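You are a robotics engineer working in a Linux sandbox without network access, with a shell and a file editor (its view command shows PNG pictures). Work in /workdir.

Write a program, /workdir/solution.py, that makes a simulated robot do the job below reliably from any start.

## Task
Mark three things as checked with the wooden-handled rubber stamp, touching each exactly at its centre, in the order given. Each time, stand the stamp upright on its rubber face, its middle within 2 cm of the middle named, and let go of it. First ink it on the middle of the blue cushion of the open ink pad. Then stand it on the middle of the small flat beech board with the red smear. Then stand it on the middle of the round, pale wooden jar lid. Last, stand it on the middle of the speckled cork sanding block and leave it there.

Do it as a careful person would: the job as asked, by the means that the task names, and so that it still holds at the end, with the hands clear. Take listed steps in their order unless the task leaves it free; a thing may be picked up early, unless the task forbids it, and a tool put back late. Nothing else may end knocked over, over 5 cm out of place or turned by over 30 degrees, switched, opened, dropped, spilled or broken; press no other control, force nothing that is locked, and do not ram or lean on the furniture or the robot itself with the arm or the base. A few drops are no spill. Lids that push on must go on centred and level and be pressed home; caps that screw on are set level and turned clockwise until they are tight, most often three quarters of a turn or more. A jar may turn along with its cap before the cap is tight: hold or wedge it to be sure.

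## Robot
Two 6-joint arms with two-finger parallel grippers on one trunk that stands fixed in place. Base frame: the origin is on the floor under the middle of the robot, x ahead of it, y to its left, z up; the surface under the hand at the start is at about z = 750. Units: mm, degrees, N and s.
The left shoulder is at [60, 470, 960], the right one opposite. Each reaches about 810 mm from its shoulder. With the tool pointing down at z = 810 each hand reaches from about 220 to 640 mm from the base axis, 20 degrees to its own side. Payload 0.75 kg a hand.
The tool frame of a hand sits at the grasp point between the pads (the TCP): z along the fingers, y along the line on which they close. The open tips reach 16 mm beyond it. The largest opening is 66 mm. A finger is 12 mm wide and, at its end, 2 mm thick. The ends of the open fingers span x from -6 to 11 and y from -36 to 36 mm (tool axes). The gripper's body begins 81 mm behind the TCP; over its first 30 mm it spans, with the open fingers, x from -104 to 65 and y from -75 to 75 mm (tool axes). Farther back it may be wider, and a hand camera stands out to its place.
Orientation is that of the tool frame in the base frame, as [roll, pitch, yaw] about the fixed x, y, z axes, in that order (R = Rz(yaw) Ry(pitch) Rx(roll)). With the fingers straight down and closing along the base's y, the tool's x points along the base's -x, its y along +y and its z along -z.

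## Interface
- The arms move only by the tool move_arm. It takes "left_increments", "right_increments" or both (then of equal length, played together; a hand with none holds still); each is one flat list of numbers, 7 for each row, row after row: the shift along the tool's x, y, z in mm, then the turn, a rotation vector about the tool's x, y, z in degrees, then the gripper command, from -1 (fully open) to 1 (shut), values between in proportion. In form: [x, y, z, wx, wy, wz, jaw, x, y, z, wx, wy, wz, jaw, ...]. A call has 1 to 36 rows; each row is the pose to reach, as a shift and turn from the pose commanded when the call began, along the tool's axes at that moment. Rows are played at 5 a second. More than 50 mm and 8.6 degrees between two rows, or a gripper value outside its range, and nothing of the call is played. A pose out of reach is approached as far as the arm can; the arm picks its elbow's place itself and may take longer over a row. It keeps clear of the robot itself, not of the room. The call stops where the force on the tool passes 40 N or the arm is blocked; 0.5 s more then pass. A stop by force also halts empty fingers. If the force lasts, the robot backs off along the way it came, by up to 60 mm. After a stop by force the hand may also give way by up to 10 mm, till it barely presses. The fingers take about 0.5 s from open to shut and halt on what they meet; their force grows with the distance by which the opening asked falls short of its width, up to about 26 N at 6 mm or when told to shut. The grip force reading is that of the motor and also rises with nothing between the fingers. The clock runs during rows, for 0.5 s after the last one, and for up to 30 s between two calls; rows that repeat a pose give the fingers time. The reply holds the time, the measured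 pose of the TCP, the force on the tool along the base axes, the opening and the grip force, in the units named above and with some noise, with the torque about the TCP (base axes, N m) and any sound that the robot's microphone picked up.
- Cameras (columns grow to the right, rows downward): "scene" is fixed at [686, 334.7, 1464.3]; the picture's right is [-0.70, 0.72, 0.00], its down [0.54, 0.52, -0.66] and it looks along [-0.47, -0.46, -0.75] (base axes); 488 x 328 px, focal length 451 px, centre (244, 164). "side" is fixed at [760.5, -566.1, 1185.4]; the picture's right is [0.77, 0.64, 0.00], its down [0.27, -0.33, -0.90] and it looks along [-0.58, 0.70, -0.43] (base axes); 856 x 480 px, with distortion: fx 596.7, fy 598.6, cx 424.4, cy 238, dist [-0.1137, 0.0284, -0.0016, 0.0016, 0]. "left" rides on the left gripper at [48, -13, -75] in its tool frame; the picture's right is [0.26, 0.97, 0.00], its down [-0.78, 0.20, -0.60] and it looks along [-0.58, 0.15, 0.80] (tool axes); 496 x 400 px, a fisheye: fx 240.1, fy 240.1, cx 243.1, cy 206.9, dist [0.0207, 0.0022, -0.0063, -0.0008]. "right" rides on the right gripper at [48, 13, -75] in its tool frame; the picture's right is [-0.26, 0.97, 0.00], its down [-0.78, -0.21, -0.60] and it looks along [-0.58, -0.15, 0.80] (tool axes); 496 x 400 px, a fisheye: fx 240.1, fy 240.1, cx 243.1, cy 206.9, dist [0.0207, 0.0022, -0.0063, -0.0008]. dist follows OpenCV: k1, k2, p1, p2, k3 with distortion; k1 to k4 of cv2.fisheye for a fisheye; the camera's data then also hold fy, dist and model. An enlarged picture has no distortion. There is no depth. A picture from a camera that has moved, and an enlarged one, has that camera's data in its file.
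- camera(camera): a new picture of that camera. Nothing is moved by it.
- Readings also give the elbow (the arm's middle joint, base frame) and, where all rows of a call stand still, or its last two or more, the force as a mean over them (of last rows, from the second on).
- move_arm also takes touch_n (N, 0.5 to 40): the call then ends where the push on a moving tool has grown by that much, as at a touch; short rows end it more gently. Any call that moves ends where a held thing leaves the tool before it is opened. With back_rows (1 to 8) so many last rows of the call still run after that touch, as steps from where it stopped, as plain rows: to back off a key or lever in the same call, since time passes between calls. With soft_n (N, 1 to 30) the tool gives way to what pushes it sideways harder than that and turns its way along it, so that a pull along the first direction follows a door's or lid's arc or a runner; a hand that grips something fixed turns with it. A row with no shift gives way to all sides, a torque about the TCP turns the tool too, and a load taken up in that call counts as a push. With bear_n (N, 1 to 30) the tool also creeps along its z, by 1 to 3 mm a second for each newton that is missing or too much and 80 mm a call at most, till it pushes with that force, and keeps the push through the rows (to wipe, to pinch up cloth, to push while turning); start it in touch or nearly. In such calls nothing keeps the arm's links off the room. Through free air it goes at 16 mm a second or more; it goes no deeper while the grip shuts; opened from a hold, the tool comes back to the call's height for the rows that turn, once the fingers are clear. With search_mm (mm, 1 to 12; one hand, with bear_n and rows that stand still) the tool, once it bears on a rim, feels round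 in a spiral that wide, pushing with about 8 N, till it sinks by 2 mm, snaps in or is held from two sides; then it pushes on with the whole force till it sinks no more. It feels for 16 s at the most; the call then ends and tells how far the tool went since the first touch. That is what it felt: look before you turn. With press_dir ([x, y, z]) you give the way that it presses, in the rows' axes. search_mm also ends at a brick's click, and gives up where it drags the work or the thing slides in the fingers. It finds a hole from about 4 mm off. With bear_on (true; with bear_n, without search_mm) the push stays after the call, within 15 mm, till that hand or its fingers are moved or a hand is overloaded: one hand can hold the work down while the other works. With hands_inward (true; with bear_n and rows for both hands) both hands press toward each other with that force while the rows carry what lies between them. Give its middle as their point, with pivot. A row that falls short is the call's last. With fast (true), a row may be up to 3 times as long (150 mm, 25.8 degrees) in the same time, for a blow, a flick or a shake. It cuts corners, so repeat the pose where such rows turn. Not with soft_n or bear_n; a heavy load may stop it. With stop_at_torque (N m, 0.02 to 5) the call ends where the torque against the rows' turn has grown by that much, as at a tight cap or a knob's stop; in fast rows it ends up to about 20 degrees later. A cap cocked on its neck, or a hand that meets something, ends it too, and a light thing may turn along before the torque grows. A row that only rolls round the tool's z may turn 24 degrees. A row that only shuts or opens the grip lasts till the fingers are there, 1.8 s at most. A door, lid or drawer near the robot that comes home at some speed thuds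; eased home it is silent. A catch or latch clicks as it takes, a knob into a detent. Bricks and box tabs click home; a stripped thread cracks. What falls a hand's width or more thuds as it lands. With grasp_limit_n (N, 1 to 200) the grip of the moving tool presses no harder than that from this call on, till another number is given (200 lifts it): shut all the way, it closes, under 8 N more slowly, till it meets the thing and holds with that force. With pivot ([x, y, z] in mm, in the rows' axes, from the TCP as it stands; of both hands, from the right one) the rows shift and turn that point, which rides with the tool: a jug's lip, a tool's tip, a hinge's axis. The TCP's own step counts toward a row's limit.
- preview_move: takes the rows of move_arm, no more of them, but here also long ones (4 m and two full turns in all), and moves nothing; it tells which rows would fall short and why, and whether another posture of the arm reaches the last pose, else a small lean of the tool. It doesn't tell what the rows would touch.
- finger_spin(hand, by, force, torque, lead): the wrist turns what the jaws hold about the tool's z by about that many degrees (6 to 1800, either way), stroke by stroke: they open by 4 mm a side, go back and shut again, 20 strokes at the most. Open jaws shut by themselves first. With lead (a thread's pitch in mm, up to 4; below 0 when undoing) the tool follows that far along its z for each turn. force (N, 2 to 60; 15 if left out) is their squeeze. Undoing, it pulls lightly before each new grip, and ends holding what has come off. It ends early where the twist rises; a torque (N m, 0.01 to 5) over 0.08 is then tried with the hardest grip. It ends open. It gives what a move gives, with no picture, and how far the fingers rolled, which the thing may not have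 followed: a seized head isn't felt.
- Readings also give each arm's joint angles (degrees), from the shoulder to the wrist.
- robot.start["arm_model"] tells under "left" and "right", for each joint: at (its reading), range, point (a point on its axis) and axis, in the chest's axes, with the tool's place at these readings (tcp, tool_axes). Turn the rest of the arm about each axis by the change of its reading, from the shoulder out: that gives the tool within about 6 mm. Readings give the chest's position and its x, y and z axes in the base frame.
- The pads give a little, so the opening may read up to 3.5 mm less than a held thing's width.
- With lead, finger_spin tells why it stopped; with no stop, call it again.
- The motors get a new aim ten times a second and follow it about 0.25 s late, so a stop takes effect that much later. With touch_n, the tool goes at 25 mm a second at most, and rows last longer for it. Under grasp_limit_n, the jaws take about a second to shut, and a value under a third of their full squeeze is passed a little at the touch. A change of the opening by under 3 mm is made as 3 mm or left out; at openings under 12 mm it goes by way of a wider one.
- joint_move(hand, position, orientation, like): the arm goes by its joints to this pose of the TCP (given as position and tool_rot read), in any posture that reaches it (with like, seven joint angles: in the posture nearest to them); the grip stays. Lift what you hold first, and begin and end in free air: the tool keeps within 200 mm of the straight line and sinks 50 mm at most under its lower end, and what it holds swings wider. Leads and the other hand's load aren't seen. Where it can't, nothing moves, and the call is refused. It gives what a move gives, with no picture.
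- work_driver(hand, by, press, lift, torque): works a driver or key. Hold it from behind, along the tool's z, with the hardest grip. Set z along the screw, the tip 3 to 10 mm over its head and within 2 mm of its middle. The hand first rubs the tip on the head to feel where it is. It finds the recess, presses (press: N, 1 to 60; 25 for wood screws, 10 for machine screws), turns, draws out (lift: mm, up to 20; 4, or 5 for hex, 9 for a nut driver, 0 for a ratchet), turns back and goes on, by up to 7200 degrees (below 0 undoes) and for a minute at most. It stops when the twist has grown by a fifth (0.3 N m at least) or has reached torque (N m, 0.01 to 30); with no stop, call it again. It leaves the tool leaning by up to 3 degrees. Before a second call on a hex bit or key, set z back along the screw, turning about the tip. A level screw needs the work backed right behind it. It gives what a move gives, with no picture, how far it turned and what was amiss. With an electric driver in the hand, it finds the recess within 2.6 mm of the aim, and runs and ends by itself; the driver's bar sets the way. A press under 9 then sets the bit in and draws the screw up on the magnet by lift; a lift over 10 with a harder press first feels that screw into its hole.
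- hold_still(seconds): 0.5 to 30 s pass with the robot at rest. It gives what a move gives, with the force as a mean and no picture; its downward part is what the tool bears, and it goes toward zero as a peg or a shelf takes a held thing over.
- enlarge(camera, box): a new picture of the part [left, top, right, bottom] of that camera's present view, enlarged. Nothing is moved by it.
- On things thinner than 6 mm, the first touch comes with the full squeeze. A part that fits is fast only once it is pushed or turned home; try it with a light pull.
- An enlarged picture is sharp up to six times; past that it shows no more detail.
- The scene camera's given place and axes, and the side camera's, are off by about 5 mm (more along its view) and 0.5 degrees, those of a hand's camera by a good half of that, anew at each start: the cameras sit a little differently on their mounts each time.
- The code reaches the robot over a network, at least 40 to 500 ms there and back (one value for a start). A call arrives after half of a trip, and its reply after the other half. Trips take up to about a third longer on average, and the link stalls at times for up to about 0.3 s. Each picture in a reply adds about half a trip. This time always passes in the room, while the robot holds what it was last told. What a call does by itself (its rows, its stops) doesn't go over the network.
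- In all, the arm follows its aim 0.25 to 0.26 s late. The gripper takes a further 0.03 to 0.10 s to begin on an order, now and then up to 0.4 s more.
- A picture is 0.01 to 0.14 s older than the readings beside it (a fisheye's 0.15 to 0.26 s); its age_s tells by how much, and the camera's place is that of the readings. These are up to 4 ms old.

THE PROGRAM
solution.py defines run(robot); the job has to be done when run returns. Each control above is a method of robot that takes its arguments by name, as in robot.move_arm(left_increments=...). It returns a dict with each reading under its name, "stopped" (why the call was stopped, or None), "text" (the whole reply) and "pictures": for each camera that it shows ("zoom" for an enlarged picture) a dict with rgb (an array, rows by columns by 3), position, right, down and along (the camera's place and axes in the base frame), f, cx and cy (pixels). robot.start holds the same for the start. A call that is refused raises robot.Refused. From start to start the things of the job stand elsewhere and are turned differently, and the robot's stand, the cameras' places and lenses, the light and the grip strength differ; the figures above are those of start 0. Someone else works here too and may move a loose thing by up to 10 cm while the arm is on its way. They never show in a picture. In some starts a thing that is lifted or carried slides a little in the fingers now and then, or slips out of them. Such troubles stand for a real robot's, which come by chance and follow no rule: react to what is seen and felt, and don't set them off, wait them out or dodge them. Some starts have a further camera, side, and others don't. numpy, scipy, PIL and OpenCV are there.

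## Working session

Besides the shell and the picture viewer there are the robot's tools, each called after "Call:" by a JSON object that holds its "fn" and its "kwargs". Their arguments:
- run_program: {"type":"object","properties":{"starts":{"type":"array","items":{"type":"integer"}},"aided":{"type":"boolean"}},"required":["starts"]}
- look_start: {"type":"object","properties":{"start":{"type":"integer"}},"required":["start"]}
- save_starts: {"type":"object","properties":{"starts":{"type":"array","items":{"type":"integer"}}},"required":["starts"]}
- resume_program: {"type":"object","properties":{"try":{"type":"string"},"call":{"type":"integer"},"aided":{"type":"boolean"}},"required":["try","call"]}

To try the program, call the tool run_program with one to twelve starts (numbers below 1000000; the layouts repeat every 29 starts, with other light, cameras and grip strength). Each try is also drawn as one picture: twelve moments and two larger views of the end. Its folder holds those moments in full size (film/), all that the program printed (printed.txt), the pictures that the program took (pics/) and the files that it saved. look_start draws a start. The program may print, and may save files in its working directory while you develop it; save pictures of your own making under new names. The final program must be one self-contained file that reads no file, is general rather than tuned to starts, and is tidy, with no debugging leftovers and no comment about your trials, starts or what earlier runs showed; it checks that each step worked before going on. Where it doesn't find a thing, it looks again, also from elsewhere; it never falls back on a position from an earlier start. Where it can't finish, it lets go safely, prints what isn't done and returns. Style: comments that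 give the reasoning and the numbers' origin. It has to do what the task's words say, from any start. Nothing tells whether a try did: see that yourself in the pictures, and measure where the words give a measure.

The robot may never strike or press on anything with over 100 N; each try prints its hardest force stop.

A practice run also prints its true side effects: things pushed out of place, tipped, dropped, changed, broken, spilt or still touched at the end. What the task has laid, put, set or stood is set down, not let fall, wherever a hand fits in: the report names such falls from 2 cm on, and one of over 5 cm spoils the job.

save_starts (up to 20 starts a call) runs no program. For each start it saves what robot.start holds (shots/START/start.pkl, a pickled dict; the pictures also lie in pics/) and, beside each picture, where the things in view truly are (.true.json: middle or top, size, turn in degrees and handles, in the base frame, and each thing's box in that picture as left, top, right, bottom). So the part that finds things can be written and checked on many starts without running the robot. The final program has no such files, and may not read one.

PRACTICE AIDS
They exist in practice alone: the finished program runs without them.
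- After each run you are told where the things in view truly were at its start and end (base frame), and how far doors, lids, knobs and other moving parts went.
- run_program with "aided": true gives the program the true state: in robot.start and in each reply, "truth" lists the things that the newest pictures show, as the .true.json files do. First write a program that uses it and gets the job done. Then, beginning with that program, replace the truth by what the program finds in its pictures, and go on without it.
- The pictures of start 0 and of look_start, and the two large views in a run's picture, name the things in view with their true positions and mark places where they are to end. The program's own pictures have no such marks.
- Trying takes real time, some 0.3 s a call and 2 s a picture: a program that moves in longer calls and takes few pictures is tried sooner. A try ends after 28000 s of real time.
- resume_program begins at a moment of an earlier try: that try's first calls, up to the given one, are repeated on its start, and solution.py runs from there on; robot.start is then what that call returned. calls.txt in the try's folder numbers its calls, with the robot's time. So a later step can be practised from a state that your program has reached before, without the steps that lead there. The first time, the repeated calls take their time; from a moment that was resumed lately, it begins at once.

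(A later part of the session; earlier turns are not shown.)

Call:
{"fn": "run_program", "kwargs": {"starts": [196696,476779,27831,414808,778614,534087,348952,743063,306237,139633,266654]}}

```text
start 196696: the program ran to its end; ended at 160 s after 118 calls; force stops 0; side effects: none; picture: runs/034_start196696/film.png
truly, at the start (base frame, mm): rubber stamp middle [319.0, 98.0, 789.0], turned -90.0 degrees; ink pad top [397.0, 218.0, 764.0], turned 94.0 degrees; beech base board middle [471.0, 44.0, 756.0], turned 87.0 degrees; lid middle [480.0, -110.0, 763.0], turned -90.0 degrees; sanding block middle [323.0, -89.0, 765.0], turned 24.0 degrees; ink pad middle [361.0, 216.0, 758.0], turned 94.0 degrees; long steel bolt middle [482.0, 260.0, 753.0], turned 50.0 degrees; large brass pulley middle [510.0, 190.0, 756.0], turned -82.0 degrees; windmill sails middle [679.0, 180.0, 959.0], turned to -0.0 degrees (shut 0.0, open 360.0); sponge middle [370.0, -350.0, 766.0]; large brass pulley middle [555.0, 130.0, 756.0], turned -104.0 degrees; wooden sorting tray middle [400.0, 430.0, 763.0], turned -90.0 degrees; kitchen scale tare button middle [624.0, -125.0, 769.0], slid to -0.0 (shut 0.0, open 2.0); long steel bolt middle [338.0, 455.0, 757.0], turned -70.0 degrees; green five-hole strip middle [605.0, 80.0, 750.0], turned -102.0 degrees; spray bottle trigger middle [740.0, -233.0, 975.0], turned to -0.0 degrees (shut 0.0, open 20.0)
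truly, at the end (base frame, mm): rubber stamp middle [322.0, -90.0, 819.0], turned -136.0 degrees; ink pad top [397.0, 218.0, 764.0], turned 94.0 degrees; beech base board middle [471.0, 44.0, 756.0], turned 87.0 degrees; lid middle [480.0, -110.0, 763.0], turned -90.0 degrees; sanding block middle [323.0, -89.0, 765.0], turned 24.0 degrees; sponge middle [370.0, -350.0, 766.0]; wooden sorting tray middle [400.0, 430.0, 763.0], turned -90.0 degrees; cleaning cloth middle [403.0, -504.0, 751.0], its own corners [[304.0, -411.0, 751.0], [308.0, -598.0, 751.0], [496.0, -595.0, 751.0], [492.0, -408.0, 751.0]], 100% lying open; ink pad middle [361.0, 216.0, 758.0], turned 94.0 degrees; green five-hole strip middle [424.0, 519.0, 754.0], turned -82.0 degrees; red five-hole strip middle [452.0, 520.0, 754.0], turned -96.0 degrees; long steel bolt middle [482.0, 260.0, 753.0], turned 50.0 degrees; pick-up magnet middle [550.0, 490.0, 764.0], turned -90.0 degrees; oil dish middle [590.0, -400.0, 773.0], turned -90.0 degrees; large brass pulley middle [510.0, 190.0, 756.0], turned -82.0 degrees; green triangular bracket middle [455.0, 618.0, 756.0], turned -55.0 degrees
truly, parts that move: windmill sails turns from 0 (shut) to 360 (open) degrees: -0 at the start, -0 to -0 on the way, -0 at the end; kitchen scale tare button slides from 0 (shut) to 2 (open) mm: -0 at the start, -0 to -0 on the way, -0 at the end; spray bottle trigger turns from 0 (shut) to 20 (open) degrees: -0 at the start, -0 to -0 on the way, -0 at the end; winding key turns from 0 (shut) to 360 (open) degrees: 0 at the start, 0 to 0 on the way, 0 at the end; brake lever turns from 0 (shut) to 30 (open) degrees: -0 at the start, -0 to -0 on the way, -0 at the end
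The stamp stands on the blue cushion, 2 mm from its middle.
The stamp stands on the beech board, 7 mm from its middle.
The stamp stands on the jar lid, 2 mm from its middle.
The stamp stands on the cork block, 3 mm from its middle.

start 476779: the program ran to its end; ended at 157 s after 117 calls; force stops 0; side effects: none; picture: runs/034_start476779/film.png
truly, at the start (base frame, mm): rubber stamp middle [368.0, 44.0, 789.0], turned -90.0 degrees; ink pad top [412.0, 234.0, 764.0], turned 172.0 degrees; beech base board middle [524.0, 25.0, 756.0], turned 117.0 degrees; lid middle [480.0, -110.0, 763.0], turned -90.0 degrees; sanding block middle [344.0, -58.0, 765.0], turned -148.0 degrees; ink pad middle [407.0, 198.0, 758.0], turned 172.0 degrees; large brass pulley middle [510.0, 190.0, 756.0], turned -82.0 degrees; long steel bolt middle [482.0, 260.0, 753.0], turned 50.0 degrees; windmill sails middle [679.0, 180.0, 959.0], turned to -0.0 degrees (shut 0.0, open 360.0); kitchen scale tare button middle [624.0, -125.0, 769.0], slid to -0.0 (shut 0.0, open 2.0); sponge middle [370.0, -350.0, 766.0]; large brass pulley middle [555.0, 130.0, 756.0], turned -104.0 degrees; green five-hole strip middle [605.0, 80.0, 750.0], turned -102.0 degrees; wooden sorting tray middle [400.0, 430.0, 763.0], turned -90.0 degrees; spray bottle trigger middle [740.0, -233.0, 975.0], turned to -0.0 degrees (shut 0.0, open 20.0); long steel bolt middle [338.0, 455.0, 757.0], turned -70.0 degrees
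truly, at the end (base frame, mm): rubber stamp middle [345.0, -56.0, 819.0], turned 23.0 degrees; ink pad top [412.0, 234.0, 764.0], turned 172.0 degrees; beech base board middle [524.0, 25.0, 756.0], turned 117.0 degrees; lid middle [480.0, -110.0, 763.0], turned -90.0 degrees; sanding block middle [344.0, -58.0, 765.0], turned -148.0 degrees; sponge middle [370.0, -350.0, 766.0]; wooden sorting tray middle [400.0, 430.0, 763.0], turned -90.0 degrees; cleaning cloth middle [403.0, -504.0, 751.0], its own corners [[304.0, -411.0, 751.0], [308.0, -598.0, 751.0], [496.0, -595.0, 751.0], [492.0, -408.0, 751.0]], 100% lying open; ink pad middle [407.0, 198.0, 758.0], turned 172.0 degrees; red five-hole strip middle [452.0, 520.0, 754.0], turned -96.0 degrees; long steel bolt middle [482.0, 260.0, 753.0], turned 50.0 degrees; pick-up magnet middle [550.0, 490.0, 764.0], turned -90.0 degrees; oil dish middle [590.0, -400.0, 773.0], turned -90.0 degrees; large brass pulley middle [510.0, 190.0, 756.0], turned -82.0 degrees; green triangular bracket middle [455.0, 618.0, 756.0], turned -55.0 degrees; windmill sails middle [679.0, 180.0, 959.0], turned to -0.0 degrees (shut 0.0, open 360.0)
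truly, parts that move: windmill sails turns from 0 (shut) to 360 (open) degrees: -0 at the start, -0 to -0 on the way, -0 at the end; kitchen scale tare button slides from 0 (shut) to 2 (open) mm: -0 at the start, -0 to -0 on the way, -0 at the end; spray bottle trigger turns from 0 (shut) to 20 (open) degrees: -0 at the start, -0 to -0 on the way, -0 at the end; winding key turns from 0 (shut) to 360 (open) degrees: 0 at the start, 0 to 0 on the way, 0 at the end; brake lever turns from 0 (shut) to 30 (open) degrees: -0 at the start, -0 to -0 on the way, -0 at the end
The stamp stands on the blue cushion, 1 mm from its middle.
The stamp stands on the beech board, 6 mm from its middle.
The stamp stands on the jar lid, 4 mm from its middle.
The stamp stands on the cork block, 2 mm from its middle.

start 27831: the program ran to its end; ended at 171 s after 122 calls; force stops 0; side effects: none; picture: runs/034_start27831/film.png
truly, at the start (base frame, mm): rubber stamp middle [438.0, -20.0, 789.0], turned -90.0 degrees; ink pad top [403.0, 64.0, 764.0], turned 5.0 degrees; beech base board middle [536.0, -21.0, 756.0], turned -108.0 degrees; lid middle [530.0, -160.0, 763.0], turned -90.0 degrees; sanding block middle [371.0, -128.0, 765.0], turned 10.0 degrees; ink pad middle [400.0, 100.0, 758.0], turned 5.0 degrees; sponge middle [420.0, -400.0, 766.0]; large brass pulley middle [560.0, 140.0, 756.0], turned -82.0 degrees; long steel bolt middle [532.0, 210.0, 753.0], turned 50.0 degrees; large brass pulley middle [605.0, 80.0, 756.0], turned -104.0 degrees; windmill sails middle [729.0, 130.0, 959.0], turned to -0.0 degrees (shut 0.0, open 360.0); green five-hole strip middle [655.0, 30.0, 750.0], turned -102.0 degrees; wooden sorting tray middle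 [450.0, 380.0, 763.0], turned -90.0 degrees; kitchen scale tare button middle [674.0, -175.0, 769.0], slid to -0.0 (shut 0.0, open 2.0)
truly, at the end (base frame, mm): rubber stamp middle [371.0, -126.0, 819.0], turned 7.0 degrees; ink pad top [404.0, 64.0, 764.0], turned 5.0 degrees; beech base board middle [536.0, -21.0, 756.0], turned -108.0 degrees; lid middle [530.0, -160.0, 763.0], turned -90.0 degrees; sanding block middle [371.0, -128.0, 765.0], turned 10.0 degrees; sponge middle [420.0, -400.0, 766.0]; wooden sorting tray middle [450.0, 380.0, 763.0], turned -90.0 degrees; green five-hole strip middle [474.0, 469.0, 754.0], turned -82.0 degrees; red five-hole strip middle [502.0, 470.0, 754.0], turned -96.0 degrees; cleaning cloth middle [453.0, -554.0, 751.0], its own corners [[354.0, -461.0, 751.0], [358.0, -648.0, 751.0], [546.0, -645.0, 751.0], [542.0, -458.0, 751.0]], 100% lying open; long steel bolt middle [532.0, 210.0, 753.0], turned 50.0 degrees; green triangular bracket middle [505.0, 568.0, 756.0], turned -55.0 degrees; pick-up magnet middle [600.0, 440.0, 764.0], turned -90.0 degrees; oil dish middle [640.0, -450.0, 773.0], turned -90.0 degrees; ink pad middle [400.0, 100.0, 758.0], turned 5.0 degrees; large brass pulley middle [560.0, 140.0, 756.0], turned -82.0 degrees
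truly, parts that move: windmill sails turns from 0 (shut) to 360 (open) degrees: -0 at the start, -0 to -0 on the way, -0 at the end; kitchen scale tare button slides from 0 (shut) to 2 (open) mm: -0 at the start, -0 to -0 on the way, -0 at the end; winding key turns from 0 (shut) to 360 (open) degrees: 0 at the start, 0 to 0 on the way, 0 at the end; spray bottle trigger turns from 0 (shut) to 20 (open) degrees: -0 at the start, -0 to -0 on the way, -0 at the end
Setback at the blue cushion: the stamp isn't where it was.
The stamp stands on the blue cushion, 13 mm from its middle.
The stamp stands on the beech board, 3 mm from its middle.
The stamp stands on the jar lid, 2 mm from its middle.
The stamp stands on the cork block, 3 mm from its middle.

start 414808: the program ran to its end; ended at 139 s after 104 calls; force stops 0; side effects: none; picture: runs/034_start414808/film.png
truly, at the start (base frame, mm): rubber stamp middle [435.0, 130.0, 789.0], turned -90.0 degrees; ink pad top [365.0, 245.0, 764.0], turned -90.0 degrees; beech base board middle [532.0, 82.0, 756.0], turned -31.0 degrees; lid middle [530.0, -60.0, 763.0], turned -90.0 degrees; sanding block middle [399.0, -17.0, 765.0], turned -96.0 degrees; ink pad middle [401.0, 245.0, 758.0], turned -90.0 degrees; sponge middle [420.0, -300.0, 766.0]; long steel bolt middle [532.0, 310.0, 753.0], turned 50.0 degrees; large brass pulley middle [560.0, 240.0, 756.0], turned -82.0 degrees; kitchen scale tare button middle [674.0, -75.0, 769.0], slid to -0.0 (shut 0.0, open 2.0); windmill sails middle [729.0, 230.0, 959.0], turned to -0.0 degrees (shut 0.0, open 360.0); large brass pulley middle [605.0, 180.0, 756.0], turned -104.0 degrees; wooden sorting tray middle [450.0, 480.0, 763.0],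 turned -90.0 degrees; green five-hole strip middle [655.0, 130.0, 750.0], turned -102.0 degrees; spray bottle trigger middle [790.0, -184.0, 975.0], turned to -0.0 degrees (shut 0.0, open 20.0); oil dish middle [640.0, -350.0, 773.0], turned -90.0 degrees
truly, at the end (base frame, mm): rubber stamp middle [402.0, -19.0, 819.0], turned -69.0 degrees; ink pad top [365.0, 245.0, 764.0], turned -90.0 degrees; beech base board middle [532.0, 82.0, 756.0], turned -31.0 degrees; lid middle [530.0, -60.0, 763.0], turned -90.0 degrees; sanding block middle [399.0, -17.0, 765.0], turned -96.0 degrees; sponge middle [420.0, -300.0, 766.0]; cleaning cloth middle [453.0, -454.0, 751.0], its own corners [[354.0, -361.0, 751.0], [358.0, -548.0, 751.0], [546.0, -545.0, 751.0], [542.0, -358.0, 751.0]], 100% lying open; ink pad middle [401.0, 245.0, 758.0], turned -90.0 degrees; wooden sorting tray middle [450.0, 480.0, 763.0], turned -90.0 degrees; green five-hole strip middle [474.0, 569.0, 754.0], turned -82.0 degrees; red five-hole strip middle [502.0, 570.0, 754.0], turned -96.0 degrees; large brass pulley middle [560.0, 240.0, 756.0], turned -82.0 degrees; oil dish middle [640.0, -350.0, 773.0], turned -90.0 degrees; pick-up magnet middle [600.0, 540.0, 764.0], turned -90.0 degrees; large brass pulley middle [605.0, 180.0, 756.0], turned -104.0 degrees; glass storage jar middle [676.0, -516.0, 807.0], turned -180.0 degrees
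truly, parts that move: kitchen scale tare button slides from 0 (shut) to 2 (open) mm: -0 at the start, -0 to -0 on the way, -0 at the end; windmill sails turns from 0 (shut) to 360 (open) degrees: -0 at the start, -0 to -0 on the way, -0 at the end; spray bottle trigger turns from 0 (shut) to 20 (open) degrees: -0 at the start, -0 to -0 on the way, -0 at the end; winding key turns from 0 (shut) to 360 (open) degrees: 0 at the start, 0 to 0 on the way, 0 at the end; brake lever turns from 0 (shut) to 30 (open) degrees: -0 at the start, -0 to -0 on the way, -0 at the end
The stamp stands on the blue cushion, 1 mm from its middle.
The stamp stands on the beech board, 5 mm from its middle.
The stamp stands on the jar lid, 3 mm from its middle.
The stamp stands on the cork block, 2 mm from its middle.

start 778614: the program ran to its end; ended at 133 s after 115 calls; force stops 0; side effects: none; picture: runs/034_start778614/film.png
truly, at the start (base frame, mm): rubber stamp middle [397.0, -42.0, 789.0], turned -90.0 degrees; ink pad top [345.0, 167.0, 764.0], turned 167.0 degrees; beech base board middle [519.0, -52.0, 756.0], turned 178.0 degrees; lid middle [480.0, -160.0, 763.0], turned -90.0 degrees; sanding block middle [330.0, -182.0, 765.0], turned -66.0 degrees; ink pad middle [337.0, 132.0, 758.0], turned 167.0 degrees; large brass pulley middle [510.0, 140.0, 756.0], turned -82.0 degrees; long steel bolt middle [482.0, 210.0, 753.0], turned 50.0 degrees; large brass pulley middle [555.0, 80.0, 756.0], turned -104.0 degrees; sponge middle [370.0, -400.0, 766.0]; windmill sails middle [679.0, 130.0, 959.0], turned to -0.0 degrees (shut 0.0, open 360.0); green five-hole strip middle [605.0, 30.0, 750.0], turned -102.0 degrees; wooden sorting tray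 middle [400.0, 380.0, 763.0], turned -90.0 degrees; long steel bolt middle [338.0, 405.0, 757.0], turned -70.0 degrees; spray bottle trigger middle [740.0, -283.0, 975.0], turned to -0.0 degrees (shut 0.0, open 20.0); kitchen scale tare button middle [624.0, -175.0, 769.0], slid to -0.0 (shut 0.0, open 2.0)
truly, at the end (base frame, mm): rubber stamp middle [326.0, -178.0, 819.0], turned -60.0 degrees; ink pad top [345.0, 167.0, 764.0], turned 167.0 degrees; beech base board middle [519.0, -52.0, 756.0], turned 178.0 degrees; lid middle [480.0, -160.0, 763.0], turned -90.0 degrees; sanding block middle [330.0, -182.0, 765.0], turned -66.0 degrees; sponge middle [370.0, -400.0, 766.0]; wooden sorting tray middle [400.0, 380.0, 763.0], turned -90.0 degrees; cleaning cloth middle [403.0, -554.0, 751.0], its own corners [[304.0, -461.0, 751.0], [308.0, -648.0, 751.0], [496.0, -645.0, 751.0], [492.0, -458.0, 751.0]], 100% lying open; pick-up magnet middle [550.0, 440.0, 764.0], turned -90.0 degrees; green triangular bracket middle [455.0, 568.0, 756.0], turned -55.0 degrees; long steel bolt middle [482.0, 210.0, 753.0], turned 50.0 degrees; ink pad middle [337.0, 132.0, 758.0], turned 167.0 degrees; oil dish middle [590.0, -450.0, 773.0], turned -90.0 degrees; large brass pulley middle [510.0, 140.0, 756.0], turned -82.0 degrees; red seven-hole strip middle [585.0, 555.0, 750.0], turned -32.0 degrees; hoist lead screw middle [728.0, 400.0, 880.0], turned to -0.0 degrees (shut 0.0, open 360.0)
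truly, parts that move: windmill sails turns from 0 (shut) to 360 (open) degrees: -0 at the start, -0 to -0 on the way, -0 at the end; spray bottle trigger turns from 0 (shut) to 20 (open) degrees: -0 at the start, -0 to -0 on the way, -0 at the end; kitchen scale tare button slides from 0 (shut) to 2 (open) mm: -0 at the start, -0 to -0 on the way, -0 at the end; winding key turns from 0 (shut) to 360 (open) degrees: 0 at the start, 0 to 0 on the way, 0 at the end; hoist lead screw turns from 0 (shut) to 360 (open) degrees: -0 at the start, -0 to -0 on the way, -0 at the end
The stamp stands on the blue cushion, 5 mm from its middle.
The stamp stands on the beech board, 3 mm from its middle.
The stamp stands on the jar lid, 3 mm from its middle.
The stamp stands on the cork block, 4 mm from its middle.

start 534087: the program ran to its end; ended at 147 s after 128 calls; force stops 0; side effects: none; picture: runs/034_start534087/film.png
truly, at the start (base frame, mm): rubber stamp middle [410.0, 48.0, 789.0], turned -90.0 degrees; ink pad top [411.0, 194.0, 764.0], turned 74.0 degrees; beech base board middle [508.0, 29.0, 756.0], turned -178.0 degrees; lid middle [480.0, -110.0, 763.0], turned -90.0 degrees; sanding block middle [343.0, -219.0, 765.0], turned 180.0 degrees; sponge middle [370.0, -350.0, 766.0]; ink pad middle [376.0, 204.0, 758.0], turned 74.0 degrees; kitchen scale tare button middle [624.0, -125.0, 769.0], slid to -0.0 (shut 0.0, open 2.0); spray bottle trigger middle [740.0, -233.0, 975.0], turned to -0.0 degrees (shut 0.0, open 20.0); oil dish middle [590.0, -400.0, 773.0], turned -90.0 degrees; spray bottle middle [740.0, -270.0, 885.0], turned -90.0 degrees; large brass pulley middle [510.0, 190.0, 756.0], turned -82.0 degrees;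 cleaning cloth middle [403.0, -504.0, 751.0], its own corners [[304.0, -411.0, 751.0], [308.0, -598.0, 751.0], [496.0, -595.0, 751.0], [492.0, -408.0, 751.0]], 100% lying open; large brass pulley middle [555.0, 130.0, 756.0], turned -104.0 degrees; windmill sails middle [679.0, 180.0, 959.0], turned to -0.0 degrees (shut 0.0, open 360.0); kitchen scale middle [710.0, -70.0, 759.0], turned -90.0 degrees
truly, at the end (base frame, mm): rubber stamp middle [347.0, -214.0, 819.0], turned -178.0 degrees; ink pad top [411.0, 194.0, 764.0], turned 74.0 degrees; beech base board middle [508.0, 29.0, 756.0], turned -178.0 degrees; lid middle [480.0, -110.0, 763.0], turned -90.0 degrees; sanding block middle [343.0, -219.0, 765.0], turned 180.0 degrees; sponge middle [370.0, -350.0, 766.0]; wooden sorting tray middle [400.0, 430.0, 763.0], turned -90.0 degrees; cleaning cloth middle [403.0, -504.0, 751.0], its own corners [[304.0, -411.0, 751.0], [308.0, -598.0, 751.0], [496.0, -595.0, 751.0], [492.0, -408.0, 751.0]], 100% lying open; green five-hole strip middle [424.0, 519.0, 754.0], turned -82.0 degrees; red five-hole strip middle [452.0, 520.0, 754.0], turned -96.0 degrees; ink pad middle [376.0, 204.0, 758.0], turned 74.0 degrees; oil dish middle [590.0, -400.0, 773.0], turned -90.0 degrees; pick-up magnet middle [550.0, 490.0, 764.0], turned -90.0 degrees; large brass pulley middle [510.0, 190.0, 756.0], turned -82.0 degrees; windmill sails middle [679.0, 180.0, 959.0], turned to -0.0 degrees (shut 0.0, open 360.0); large brass pulley middle [555.0, 130.0, 756.0], turned -104.0 degrees
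truly, parts that move: kitchen scale tare button slides from 0 (shut) to 2 (open) mm: -0 at the start, -0 to -0 on the way, -0 at the end; spray bottle trigger turns from 0 (shut) to 20 (open) degrees: -0 at the start, -0 to -0 on the way, -0 at the end; windmill sails turns from 0 (shut) to 360 (open) degrees: -0 at the start, -0 to -0 on the way, -0 at the end; winding key turns from 0 (shut) to 360 (open) degrees: 0 at the start, 0 to 0 on the way, 0 at the end; brake lever turns from 0 (shut) to 30 (open) degrees: -0 at the start, -0 to -0 on the way, -0 at the end
The stamp stands on the blue cushion, 5 mm from its middle.
The stamp stands on the beech board, 8 mm from its middle.
The stamp stands on the jar lid, 6 mm from its middle.
The stamp stands on the cork block, 8 mm from its middle.

start 348952: the program ran to its end; ended at 148 s after 130 calls; force stops 0; side effects: none; picture: runs/034_start348952/film.png
truly, at the start (base frame, mm): rubber stamp middle [383.0, 27.0, 789.0], turned -90.0 degrees; ink pad top [409.0, 174.0, 764.0], turned 57.0 degrees; beech base board middle [508.0, 27.0, 756.0], turned -86.0 degrees; lid middle [480.0, -110.0, 763.0], turned -90.0 degrees; sanding block middle [327.0, -110.0, 765.0], turned -136.0 degrees; ink pad middle [379.0, 194.0, 758.0], turned 57.0 degrees; long steel bolt middle [482.0, 260.0, 753.0], turned 50.0 degrees; large brass pulley middle [510.0, 190.0, 756.0], turned -82.0 degrees; large brass pulley middle [555.0, 130.0, 756.0], turned -104.0 degrees; windmill sails middle [679.0, 180.0, 959.0], turned to -0.0 degrees (shut 0.0, open 360.0); sponge middle [370.0, -350.0, 766.0]; wooden sorting tray middle [400.0, 430.0, 763.0], turned -90.0 degrees; green five-hole strip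 middle [605.0, 80.0, 750.0], turned -102.0 degrees; kitchen scale tare button middle [624.0, -125.0, 769.0], slid to -0.0 (shut 0.0, open 2.0); spray bottle trigger middle [740.0, -233.0, 975.0], turned to -0.0 degrees (shut 0.0, open 20.0); brake lever middle [720.0, 245.0, 810.0], turned to -0.0 degrees (shut 0.0, open 30.0)
truly, at the end (base frame, mm): rubber stamp middle [325.0, -113.0, 819.0], turned -137.0 degrees; ink pad top [409.0, 174.0, 764.0], turned 57.0 degrees; beech base board middle [508.0, 27.0, 756.0], turned -86.0 degrees; lid middle [480.0, -110.0, 763.0], turned -90.0 degrees; sanding block middle [327.0, -110.0, 765.0], turned -136.0 degrees; sponge middle [370.0, -350.0, 766.0]; wooden sorting tray middle [400.0, 430.0, 763.0], turned -90.0 degrees; cleaning cloth middle [403.0, -504.0, 751.0], its own corners [[304.0, -411.0, 751.0], [308.0, -598.0, 751.0], [496.0, -595.0, 751.0], [492.0, -408.0, 751.0]], 100% lying open; green five-hole strip middle [424.0, 519.0, 754.0], turned -82.0 degrees; red five-hole strip middle [452.0, 520.0, 754.0], turned -96.0 degrees; long steel bolt middle [482.0, 260.0, 753.0], turned 50.0 degrees; ink pad middle [379.0, 194.0, 758.0], turned 57.0 degrees; pick-up magnet middle [550.0, 490.0, 764.0], turned -90.0 degrees; oil dish middle [590.0, -400.0, 773.0], turned -90.0 degrees; large brass pulley middle [510.0, 190.0, 756.0], turned -82.0 degrees; green triangular bracket middle [455.0, 618.0, 756.0], turned -55.0 degrees
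truly, parts that move: windmill sails turns from 0 (shut) to 360 (open) degrees: -0 at the start, -0 to -0 on the way, -0 at the end; kitchen scale tare button slides from 0 (shut) to 2 (open) mm: -0 at the start, -0 to -0 on the way, -0 at the end; spray bottle trigger turns from 0 (shut) to 20 (open) degrees: -0 at the start, -0 to -0 on the way, -0 at the end; brake lever turns from 0 (shut) to 30 (open) degrees: -0 at the start, -0 to -0 on the way, -0 at the end; winding key turns from 0 (shut) to 360 (open) degrees: 0 at the start, 0 to 0 on the way, 0 at the end
The stamp stands on the blue cushion, 6 mm from its middle.
The stamp stands on the beech board, 1 mm from its middle.
The stamp stands on the jar lid, 5 mm from its middle.
The stamp stands on the cork block, 3 mm from its middle.

start 743063: the program ran to its end; ended at 163 s after 125 calls; force stops 0; side effects: none; picture: runs/034_start743063/film.png
truly, at the start (base frame, mm): rubber stamp middle [358.0, -18.0, 789.0], turned -90.0 degrees; ink pad top [380.0, 146.0, 764.0], turned -110.0 degrees; beech base board middle [485.0, -33.0, 756.0], turned -103.0 degrees; lid middle [530.0, -160.0, 763.0], turned -90.0 degrees; sanding block middle [376.0, -191.0, 765.0], turned 57.0 degrees; ink pad middle [414.0, 134.0, 758.0], turned -110.0 degrees; large brass pulley middle [560.0, 140.0, 756.0], turned -82.0 degrees; long steel bolt middle [532.0, 210.0, 753.0], turned 50.0 degrees; large brass pulley middle [605.0, 80.0, 756.0], turned -104.0 degrees; green five-hole strip middle [655.0, 30.0, 750.0], turned -102.0 degrees; wooden sorting tray middle [450.0, 380.0, 763.0], turned -90.0 degrees; windmill sails middle [729.0, 130.0, 959.0], turned to -0.0 degrees (shut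 0.0, open 360.0); long steel bolt middle [388.0, 405.0, 757.0], turned -70.0 degrees; sponge middle [420.0, -400.0, 766.0]
truly, at the end (base frame, mm): rubber stamp middle [374.0, -193.0, 819.0], turned -127.0 degrees; ink pad top [380.0, 146.0, 764.0], turned -110.0 degrees; beech base board middle [485.0, -33.0, 756.0], turned -103.0 degrees; lid middle [530.0, -160.0, 763.0], turned -90.0 degrees; sanding block middle [376.0, -191.0, 765.0], turned 57.0 degrees; sponge middle [420.0, -400.0, 766.0]; long steel bolt middle [388.0, 405.0, 757.0], turned -70.0 degrees; wooden sorting tray middle [450.0, 380.0, 763.0], turned -90.0 degrees; green five-hole strip middle [474.0, 469.0, 754.0], turned -82.0 degrees; red five-hole strip middle [502.0, 470.0, 754.0], turned -96.0 degrees; cleaning cloth middle [453.0, -554.0, 751.0], its own corners [[354.0, -461.0, 751.0], [358.0, -648.0, 751.0], [546.0, -645.0, 751.0], [542.0, -458.0, 751.0]], 100% lying open; ink pad middle [414.0, 134.0, 758.0], turned -110.0 degrees; green triangular bracket middle [505.0, 568.0, 756.0], turned -55.0 degrees; long steel bolt middle [532.0, 210.0, 753.0], turned 50.0 degrees; pick-up magnet middle [600.0, 440.0, 764.0], turned -90.0 degrees; oil dish middle [640.0, -450.0, 773.0], turned -90.0 degrees
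truly, parts that move: windmill sails turns from 0 (shut) to 360 (open) degrees: -0 at the start, -0 to -0 on the way, -0 at the end; kitchen scale tare button slides from 0 (shut) to 2 (open) mm: -0 at the start, -0 to -0 on the way, -0 at the end; winding key turns from 0 (shut) to 360 (open) degrees: 0 at the start, 0 to 0 on the way, 0 at the end; spray bottle trigger turns from 0 (shut) to 20 (open) degrees: -0 at the start, -0 to -0 on the way, -0 at the end
The stamp stands on the blue cushion, 3 mm from its middle.
The stamp stands on the beech board, 6 mm from its middle.
The stamp stands on the jar lid, 2 mm from its middle.
The stamp stands on the cork block, 3 mm from its middle.

start 306237: the program ran to its end; ended at 134 s after 106 calls; force stops 0; side effects: none; picture: runs/034_start306237/film.png
truly, at the start (base frame, mm): rubber stamp middle [369.0, 60.0, 789.0], turned -90.0 degrees; ink pad top [335.0, 206.0, 764.0], turned -119.0 degrees; beech base board middle [508.0, 27.0, 756.0], turned -140.0 degrees; lid middle [480.0, -110.0, 763.0], turned -90.0 degrees; sanding block middle [329.0, -102.0, 765.0], turned -132.0 degrees; ink pad middle [367.0, 188.0, 758.0], turned -119.0 degrees; long steel bolt middle [482.0, 260.0, 753.0], turned 50.0 degrees; large brass pulley middle [510.0, 190.0, 756.0], turned -82.0 degrees; large brass pulley middle [555.0, 130.0, 756.0], turned -104.0 degrees; windmill sails middle [679.0, 180.0, 959.0], turned to -0.0 degrees (shut 0.0, open 360.0); sponge middle [370.0, -350.0, 766.0]; wooden sorting tray middle [400.0, 430.0, 763.0], turned -90.0 degrees; green five-hole strip middle [605.0, 80.0, 750.0], turned -102.0 degrees; long steel bolt middle [338.0, 455.0, 757.0], turned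 -70.0 degrees; kitchen scale tare button middle [624.0, -125.0, 769.0], slid to -0.0 (shut 0.0, open 2.0); brake lever middle [720.0, 245.0, 810.0], turned to -0.0 degrees (shut 0.0, open 30.0)
truly, at the end (base frame, mm): rubber stamp middle [333.0, -101.0, 819.0], turned -123.0 degrees; ink pad top [335.0, 206.0, 764.0], turned -119.0 degrees; beech base board middle [508.0, 27.0, 756.0], turned -140.0 degrees; lid middle [480.0, -110.0, 763.0], turned -90.0 degrees; sanding block middle [329.0, -102.0, 765.0], turned -132.0 degrees; sponge middle [370.0, -350.0, 766.0]; wooden sorting tray middle [400.0, 430.0, 763.0], turned -90.0 degrees; cleaning cloth middle [403.0, -504.0, 751.0], its own corners [[304.0, -411.0, 751.0], [308.0, -598.0, 751.0], [496.0, -595.0, 751.0], [492.0, -408.0, 751.0]], 100% lying open; green five-hole strip middle [424.0, 519.0, 754.0], turned -82.0 degrees; red five-hole strip middle [452.0, 520.0, 754.0], turned -96.0 degrees; ink pad middle [367.0, 188.0, 758.0], turned -119.0 degrees; pick-up magnet middle [550.0, 490.0, 764.0], turned -90.0 degrees; oil dish middle [590.0, -400.0, 773.0], turned -90.0 degrees; large brass pulley middle [510.0, 190.0, 756.0], turned -82.0 degrees; windmill sails middle [679.0, 180.0, 959.0], turned to -0.0 degrees (shut 0.0, open 360.0); large brass pulley middle [555.0, 130.0, 756.0], turned -104.0 degrees
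truly, parts that move: windmill sails turns from 0 (shut) to 360 (open) degrees: -0 at the start, -0 to -0 on the way, -0 at the end; kitchen scale tare button slides from 0 (shut) to 2 (open) mm: -0 at the start, -0 to -0 on the way, -0 at the end; brake lever turns from 0 (shut) to 30 (open) degrees: -0 at the start, -0 to -0 on the way, -0 at the end; winding key turns from 0 (shut) to 360 (open) degrees: 0 at the start, 0 to 0 on the way, 0 at the end; spray bottle trigger turns from 0 (shut) to 20 (open) degrees: -0 at the start, -0 to -0 on the way, -0 at the end; hoist lead screw turns from 0 (shut) to 360 (open) degrees: -0 at the start, -0 to -0 on the way, -0 at the end
The stamp stands on the blue cushion, 3 mm from its middle.
The stamp stands on the beech board, 2 mm from its middle.
The stamp stands on the jar lid, 2 mm from its middle.
The stamp stands on the cork block, 5 mm from its middle.

start 139633: the program ran to its end; ended at 143 s after 120 calls; force stops 0; side effects: none; picture: runs/034_start139633/film.png
truly, at the start (base frame, mm): rubber stamp middle [320.0, 100.0, 789.0], turned -90.0 degrees; ink pad top [364.0, 266.0, 764.0], turned 107.0 degrees; beech base board middle [408.0, 107.0, 756.0], turned 10.0 degrees; lid middle [430.0, -60.0, 763.0], turned -90.0 degrees; sanding block middle [287.0, -82.0, 765.0], turned 96.0 degrees; windmill sails middle [629.0, 230.0, 959.0], turned to -0.0 degrees (shut 0.0, open 360.0); ink pad middle [329.0, 255.0, 758.0], turned 107.0 degrees; large brass pulley middle [460.0, 240.0, 756.0], turned -82.0 degrees; large brass pulley middle [505.0, 180.0, 756.0], turned -104.0 degrees; wooden sorting tray middle [350.0, 480.0, 763.0], turned -90.0 degrees; sponge middle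 [320.0, -300.0, 766.0]; brake lever middle [670.0, 295.0, 810.0], turned to -0.0 degrees (shut 0.0, open 30.0); long steel bolt middle [288.0, 505.0, 757.0], turned -70.0 degrees; green five-hole strip middle [555.0, 130.0, 750.0], turned -102.0 degrees; hoist drive shaft middle [697.0, 500.0, 935.0], turned to -0.0 degrees (shut 0.0, open 360.0); clockwork windmill middle [670.0, 230.0, 862.0], turned -90.0 degrees
truly, at the end (base frame, mm): rubber stamp middle [293.0, -81.0, 819.0], turned -79.0 degrees; ink pad top [364.0, 266.0, 764.0], turned 107.0 degrees; beech base board middle [408.0, 107.0, 756.0], turned 10.0 degrees; lid middle [430.0, -60.0, 763.0], turned -90.0 degrees; sanding block middle [287.0, -82.0, 765.0], turned 96.0 degrees; sponge middle [320.0, -300.0, 766.0]; cleaning cloth middle [353.0, -454.0, 751.0], its own corners [[254.0, -360.0, 751.0], [258.0, -548.0, 751.0], [446.0, -545.0, 751.0], [442.0, -358.0, 751.0]], 100% lying open; wooden sorting tray middle [350.0, 480.0, 763.0], turned -90.0 degrees; ink pad middle [329.0, 255.0, 758.0], turned 107.0 degrees; oil dish middle [540.0, -350.0, 773.0], turned -90.0 degrees; large brass pulley middle [460.0, 240.0, 756.0], turned -82.0 degrees; green five-hole strip middle [374.0, 569.0, 754.0], turned -82.0 degrees; windmill sails middle [629.0, 230.0, 959.0], turned to -0.0 degrees (shut 0.0, open 360.0); pick-up magnet middle [500.0, 540.0, 764.0], turned -90.0 degrees; large brass pulley middle [505.0, 180.0, 756.0], turned -104.0 degrees; hoist lead screw middle [678.0, 500.0, 880.0], turned to -0.0 degrees (shut 0.0, open 360.0)
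truly, parts that move: windmill sails turns from 0 (shut) to 360 (open) degrees: -0 at the start, -0 to -0 on the way, -0 at the end; brake lever turns from 0 (shut) to 30 (open) degrees: -0 at the start, -0 to -0 on the way, -0 at the end; hoist drive shaft turns from 0 (shut) to 360 (open) degrees: -0 at the start, -0 to -0 on the way, -0 at the end; winding key turns from 0 (shut) to 360 (open) degrees: 0 at the start, 0 to 0 on the way, 0 at the end; kitchen scale tare button slides from 0 (shut) to 2 (open) mm: -0 at the start, -0 to -0 on the way, -0 at the end; spray bottle trigger turns from 0 (shut) to 20 (open) degrees: -0 at the start, -0 to -0 on the way, -0 at the end; hoist lead screw turns from 0 (shut) to 360 (open) degrees: -0 at the start, -0 to -0 on the way, -0 at the end
The stamp stands on the blue cushion, 5 mm from its middle.
The stamp stands on the beech board, 1 mm from its middle.
The stamp stands on the jar lid, 6 mm from its middle.
The stamp stands on the cork block, 5 mm from its middle.

start 266654: the program ran to its end; ended at 170 s after 132 calls; force stops 0; side effects: none; picture: runs/034_start266654/film.png
truly, at the start (base frame, mm): rubber stamp middle [357.0, -7.0, 789.0], turned -90.0 degrees; ink pad top [386.0, 113.0, 764.0], turned -8.0 degrees; beech base board middle [472.0, -41.0, 756.0], turned 172.0 degrees; lid middle [480.0, -160.0, 763.0], turned -90.0 degrees; sanding block middle [315.0, -252.0, 765.0], turned -103.0 degrees; ink pad middle [391.0, 149.0, 758.0], turned -8.0 degrees; large brass pulley middle [510.0, 140.0, 756.0], turned -82.0 degrees; long steel bolt middle [482.0, 210.0, 753.0], turned 50.0 degrees; large brass pulley middle [555.0, 80.0, 756.0], turned -104.0 degrees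; windmill sails middle [679.0, 130.0, 959.0], turned to -0.0 degrees (shut 0.0, open 360.0); sponge middle [370.0, -400.0, 766.0]; green five-hole strip middle [605.0, 30.0, 750.0], turned -102.0 degrees; kitchen scale tare button middle [624.0, -175.0, 769.0], slid to -0.0 (shut 0.0, open 2.0); spray bottle trigger middle [740.0, -283.0, 975.0], turned to -0.0 degrees (shut 0.0, open 20.0); wooden sorting tray middle [400.0, 380.0, 763.0], turned -90.0 degrees; winding key middle [720.0, 67.0, 802.0], turned to 0.0 degrees (shut 0.0, open 360.0)
truly, at the end (base frame, mm): rubber stamp middle [319.0, -250.0, 819.0], turned -95.0 degrees; ink pad top [386.0, 113.0, 764.0], turned -8.0 degrees; beech base board middle [472.0, -41.0, 756.0], turned 172.0 degrees; lid middle [480.0, -160.0, 763.0], turned -90.0 degrees; sanding block middle [315.0, -252.0, 765.0], turned -103.0 degrees; sponge middle [370.0, -400.0, 766.0]; wooden sorting tray middle [400.0, 380.0, 763.0], turned -90.0 degrees; cleaning cloth middle [403.0, -554.0, 751.0], its own corners [[304.0, -461.0, 751.0], [308.0, -648.0, 751.0], [496.0, -645.0, 751.0], [492.0, -458.0, 751.0]], 100% lying open; long steel bolt middle [482.0, 210.0, 753.0], turned 50.0 degrees; oil dish middle [590.0, -450.0, 773.0], turned -90.0 degrees; ink pad middle [391.0, 149.0, 758.0], turned -8.0 degrees; large brass pulley middle [510.0, 140.0, 756.0], turned -82.0 degrees; red seven-hole strip middle [585.0, 555.0, 750.0], turned -32.0 degrees; spray bottle trigger middle [740.0, -283.0, 975.0], turned to -0.0 degrees (shut 0.0, open 20.0); hoist lead screw middle [728.0, 400.0, 880.0], turned to -0.0 degrees (shut 0.0, open 360.0); hoist drive shaft middle [747.0, 400.0, 935.0], turned to -0.0 degrees (shut 0.0, open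 360.0)
truly, parts that move: windmill sails turns from 0 (shut) to 360 (open) degrees: -0 at the start, -0 to -0 on the way, -0 at the end; kitchen scale tare button slides from 0 (shut) to 2 (open) mm: -0 at the start, -0 to -0 on the way, -0 at the end; spray bottle trigger turns from 0 (shut) to 20 (open) degrees: -0 at the start, -0 to -0 on the way, -0 at the end; winding key turns from 0 (shut) to 360 (open) degrees: 0 at the start, 0 to 0 on the way, 0 at the end; hoist lead screw turns from 0 (shut) to 360 (open) degrees: -0 at the start, -0 to -0 on the way, -0 at the end; hoist drive shaft turns from 0 (shut) to 360 (open) degrees: -0 at the start, -0 to -0 on the way, -0 at the end
The stamp stands on the blue cushion, 7 mm from its middle.
The stamp stands on the beech board, 2 mm from its middle.
The stamp stands on the jar lid, 2 mm from its middle.
The stamp stands on the cork block, 3 mm from its middle.
```

```bash
cd /workdir && python3 dev/released.py 034 | awk '{print $2}' | xargs
```

```text
4 4 4 4 4 4 4 4 4 4 4
```

View /workdir/dev/v.png

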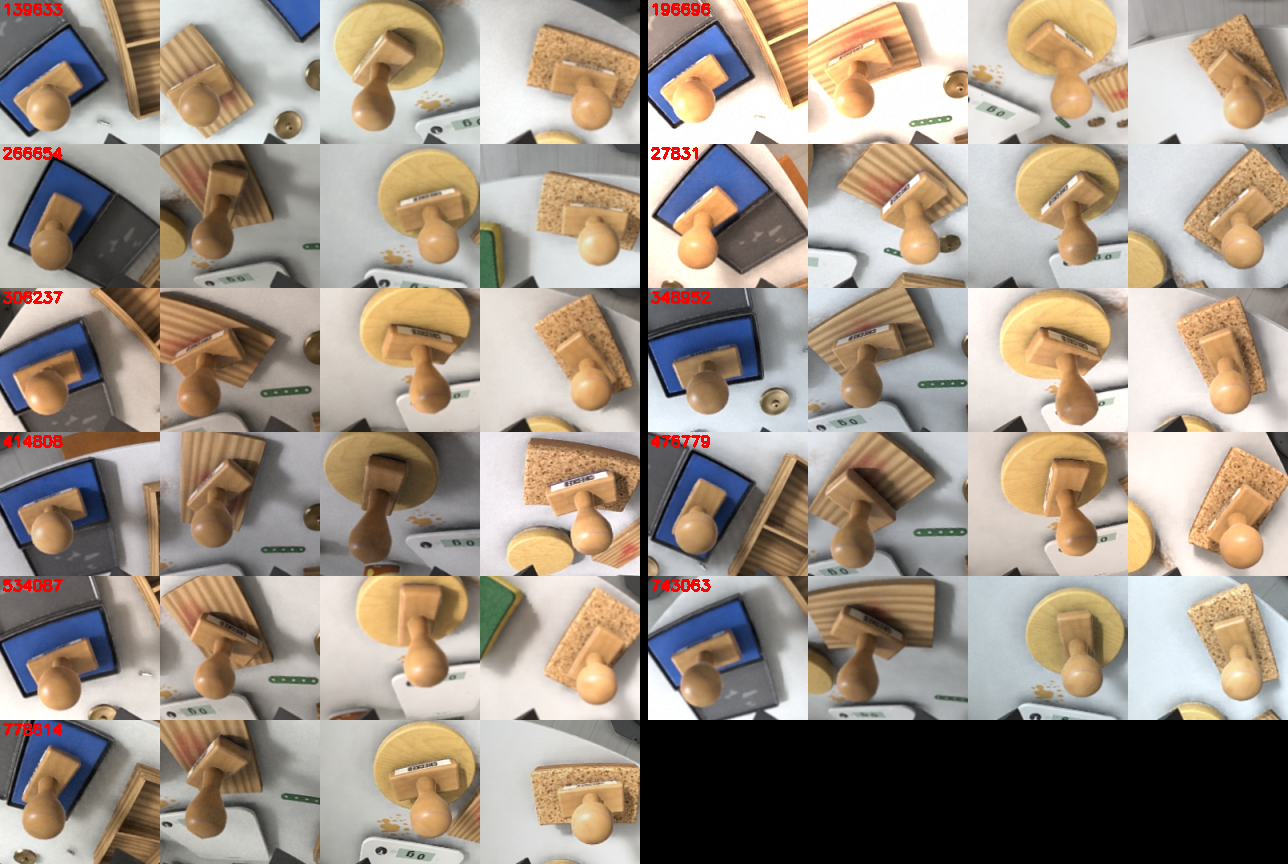

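```bash
cd /workdir && cmp solution.py dev/main.py && echo same && wc -l solution.py && ls runs | tail -15 && ls runs/034_start27831 runs/034_start27831/pics && cat runs/034_start27831/printed.txt && cat runs/034_start27831/calls.txt | cut -c1-160 | head -70
```

```text
same
1232 solution.py
033_start709499
033_start726554
033_start887844
033_start894375
034_start139633
034_start196696
034_start266654
034_start27831
034_start306237
034_start348952
034_start414808
034_start476779
034_start534087
034_start743063
034_start778614
runs/034_start27831:
calls.txt
film
film.png
pics
printed.txt
solution.py

runs/034_start27831/pics:
000_left.json
000_left.png
000_right.json
000_right.png
000_scene.json
000_scene.png
000_side.json
000_side.png
003_left.json
003_left.png
004_zoom.json
004_zoom.png
006_zoom.json
006_zoom.png
007_zoom.json
007_zoom.png
008_zoom.json
008_zoom.png
009_zoom.json
009_zoom.png
010_zoom.json
010_zoom.png
014_right.json
014_right.png
015_zoom.json
015_zoom.png
016_zoom.json
016_zoom.png
017_zoom.json
017_zoom.png
023_left.json
023_left.png
025_left.json
025_left.png
028_left.json
028_left.png
029_zoom.json
029_zoom.png
030_zoom.json
030_zoom.png
031_zoom.json
031_zoom.png
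033_left.json
033_left.png
038_left.json
038_left.png
042_left.json
042_left.png
047_left.json
047_left.png
054_left.json
054_left.png
059_right.json
059_right.png
062_right.json
062_right.png
065_right.json
065_right.png
072_right.json
072_right.png
074_right.json
074_right.png
084_right.json
084_right.png
087_right.json
087_right.png
091_right.json
091_right.png
093_right.json
093_right.png
101_right.json
101_right.png
104_right.json
104_right.png
106_right.json
106_right.png
115_right.json
115_right.png
118_right.json
118_right.png
122_right.json
122_right.png
124_right.json
124_right.png
131_right.json
131_right.png
133_right.json
133_right.png
142_right.json
142_right.png
145_scene.json
145_scene.png
146_zoom.json
146_zoom.png
Setback at the blue cushion: the stamp isn't where it was.
The stamp stands on the blue cushion, 13 mm from its middle.
The stamp stands on the beech board, 3 mm from its middle.
The stamp stands on the jar lid, 2 mm from its middle.
The stamp stands on the cork block, 3 mm from its middle.
1 1.9 s move_arm
2 4.7 s move_arm
3 4.9 s camera
4 5.4 s enlarge
5 6.2 s enlarge
6 6.7 s enlarge
7 8.8 s enlarge
8 9.2 s enlarge
9 9.7 s enlarge
10 12.8 s move_arm
11 15.7 s move_arm
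12 16.0 s camera
13 16.5 s enlarge
14 17.3 s enlarge
15 19.5 s enlarge
16 22.8 s move_arm
17 27.0 s move_arm
18 28.2 s move_arm
19 28.5 s camera
20 31.6 s move_arm
21 31.9 s camera
22 33.9 s move_arm
23 34.1 s camera
24 35.3 s enlarge
25 35.8 s enlarge
26 36.3 s enlarge
27 38.2 s move_arm
28 38.5 s camera
29 40.8 s move_arm
30 42.0 s move_arm
31 43.3 s move_arm
32 43.6 s camera
33 45.8 s move_arm
34 46.9 s move_arm
35 47.2 s camera
36 49.1 s move_arm
37 50.7 s move_arm
38 55.5 s move_arm
39 55.8 s camera
40 57.5 s move_arm
41 58.7 s move_arm
42 59.9 s move_arm
43 61.5 s move_arm
44 63.7 s move_arm
45 64.0 s camera
46 65.9 s move_arm
47 69.0 s move_arm
48 72.7 s move_arm
49 73.0 s camera
50 75.1 s move_arm
51 75.5 s camera
52 77.7 s move_arm
53 78.8 s move_arm
54 79.1 s camera
55 80.9 s move_arm
56 82.3 s move_arm
57 83.7 s move_arm
58 86.2 s move_arm
59 86.5 s camera
60 88.0 s move_arm
61 88.2 s camera
62 89.9 s move_arm
63 91.1 s move_arm
64 92.3 s move_arm
65 93.6 s move_arm
66 94.7 s move_arm
67 96.7 s move_arm
68 98.9 s move_arm
69 99.2 s camera
70 101.1 s move_arm
```

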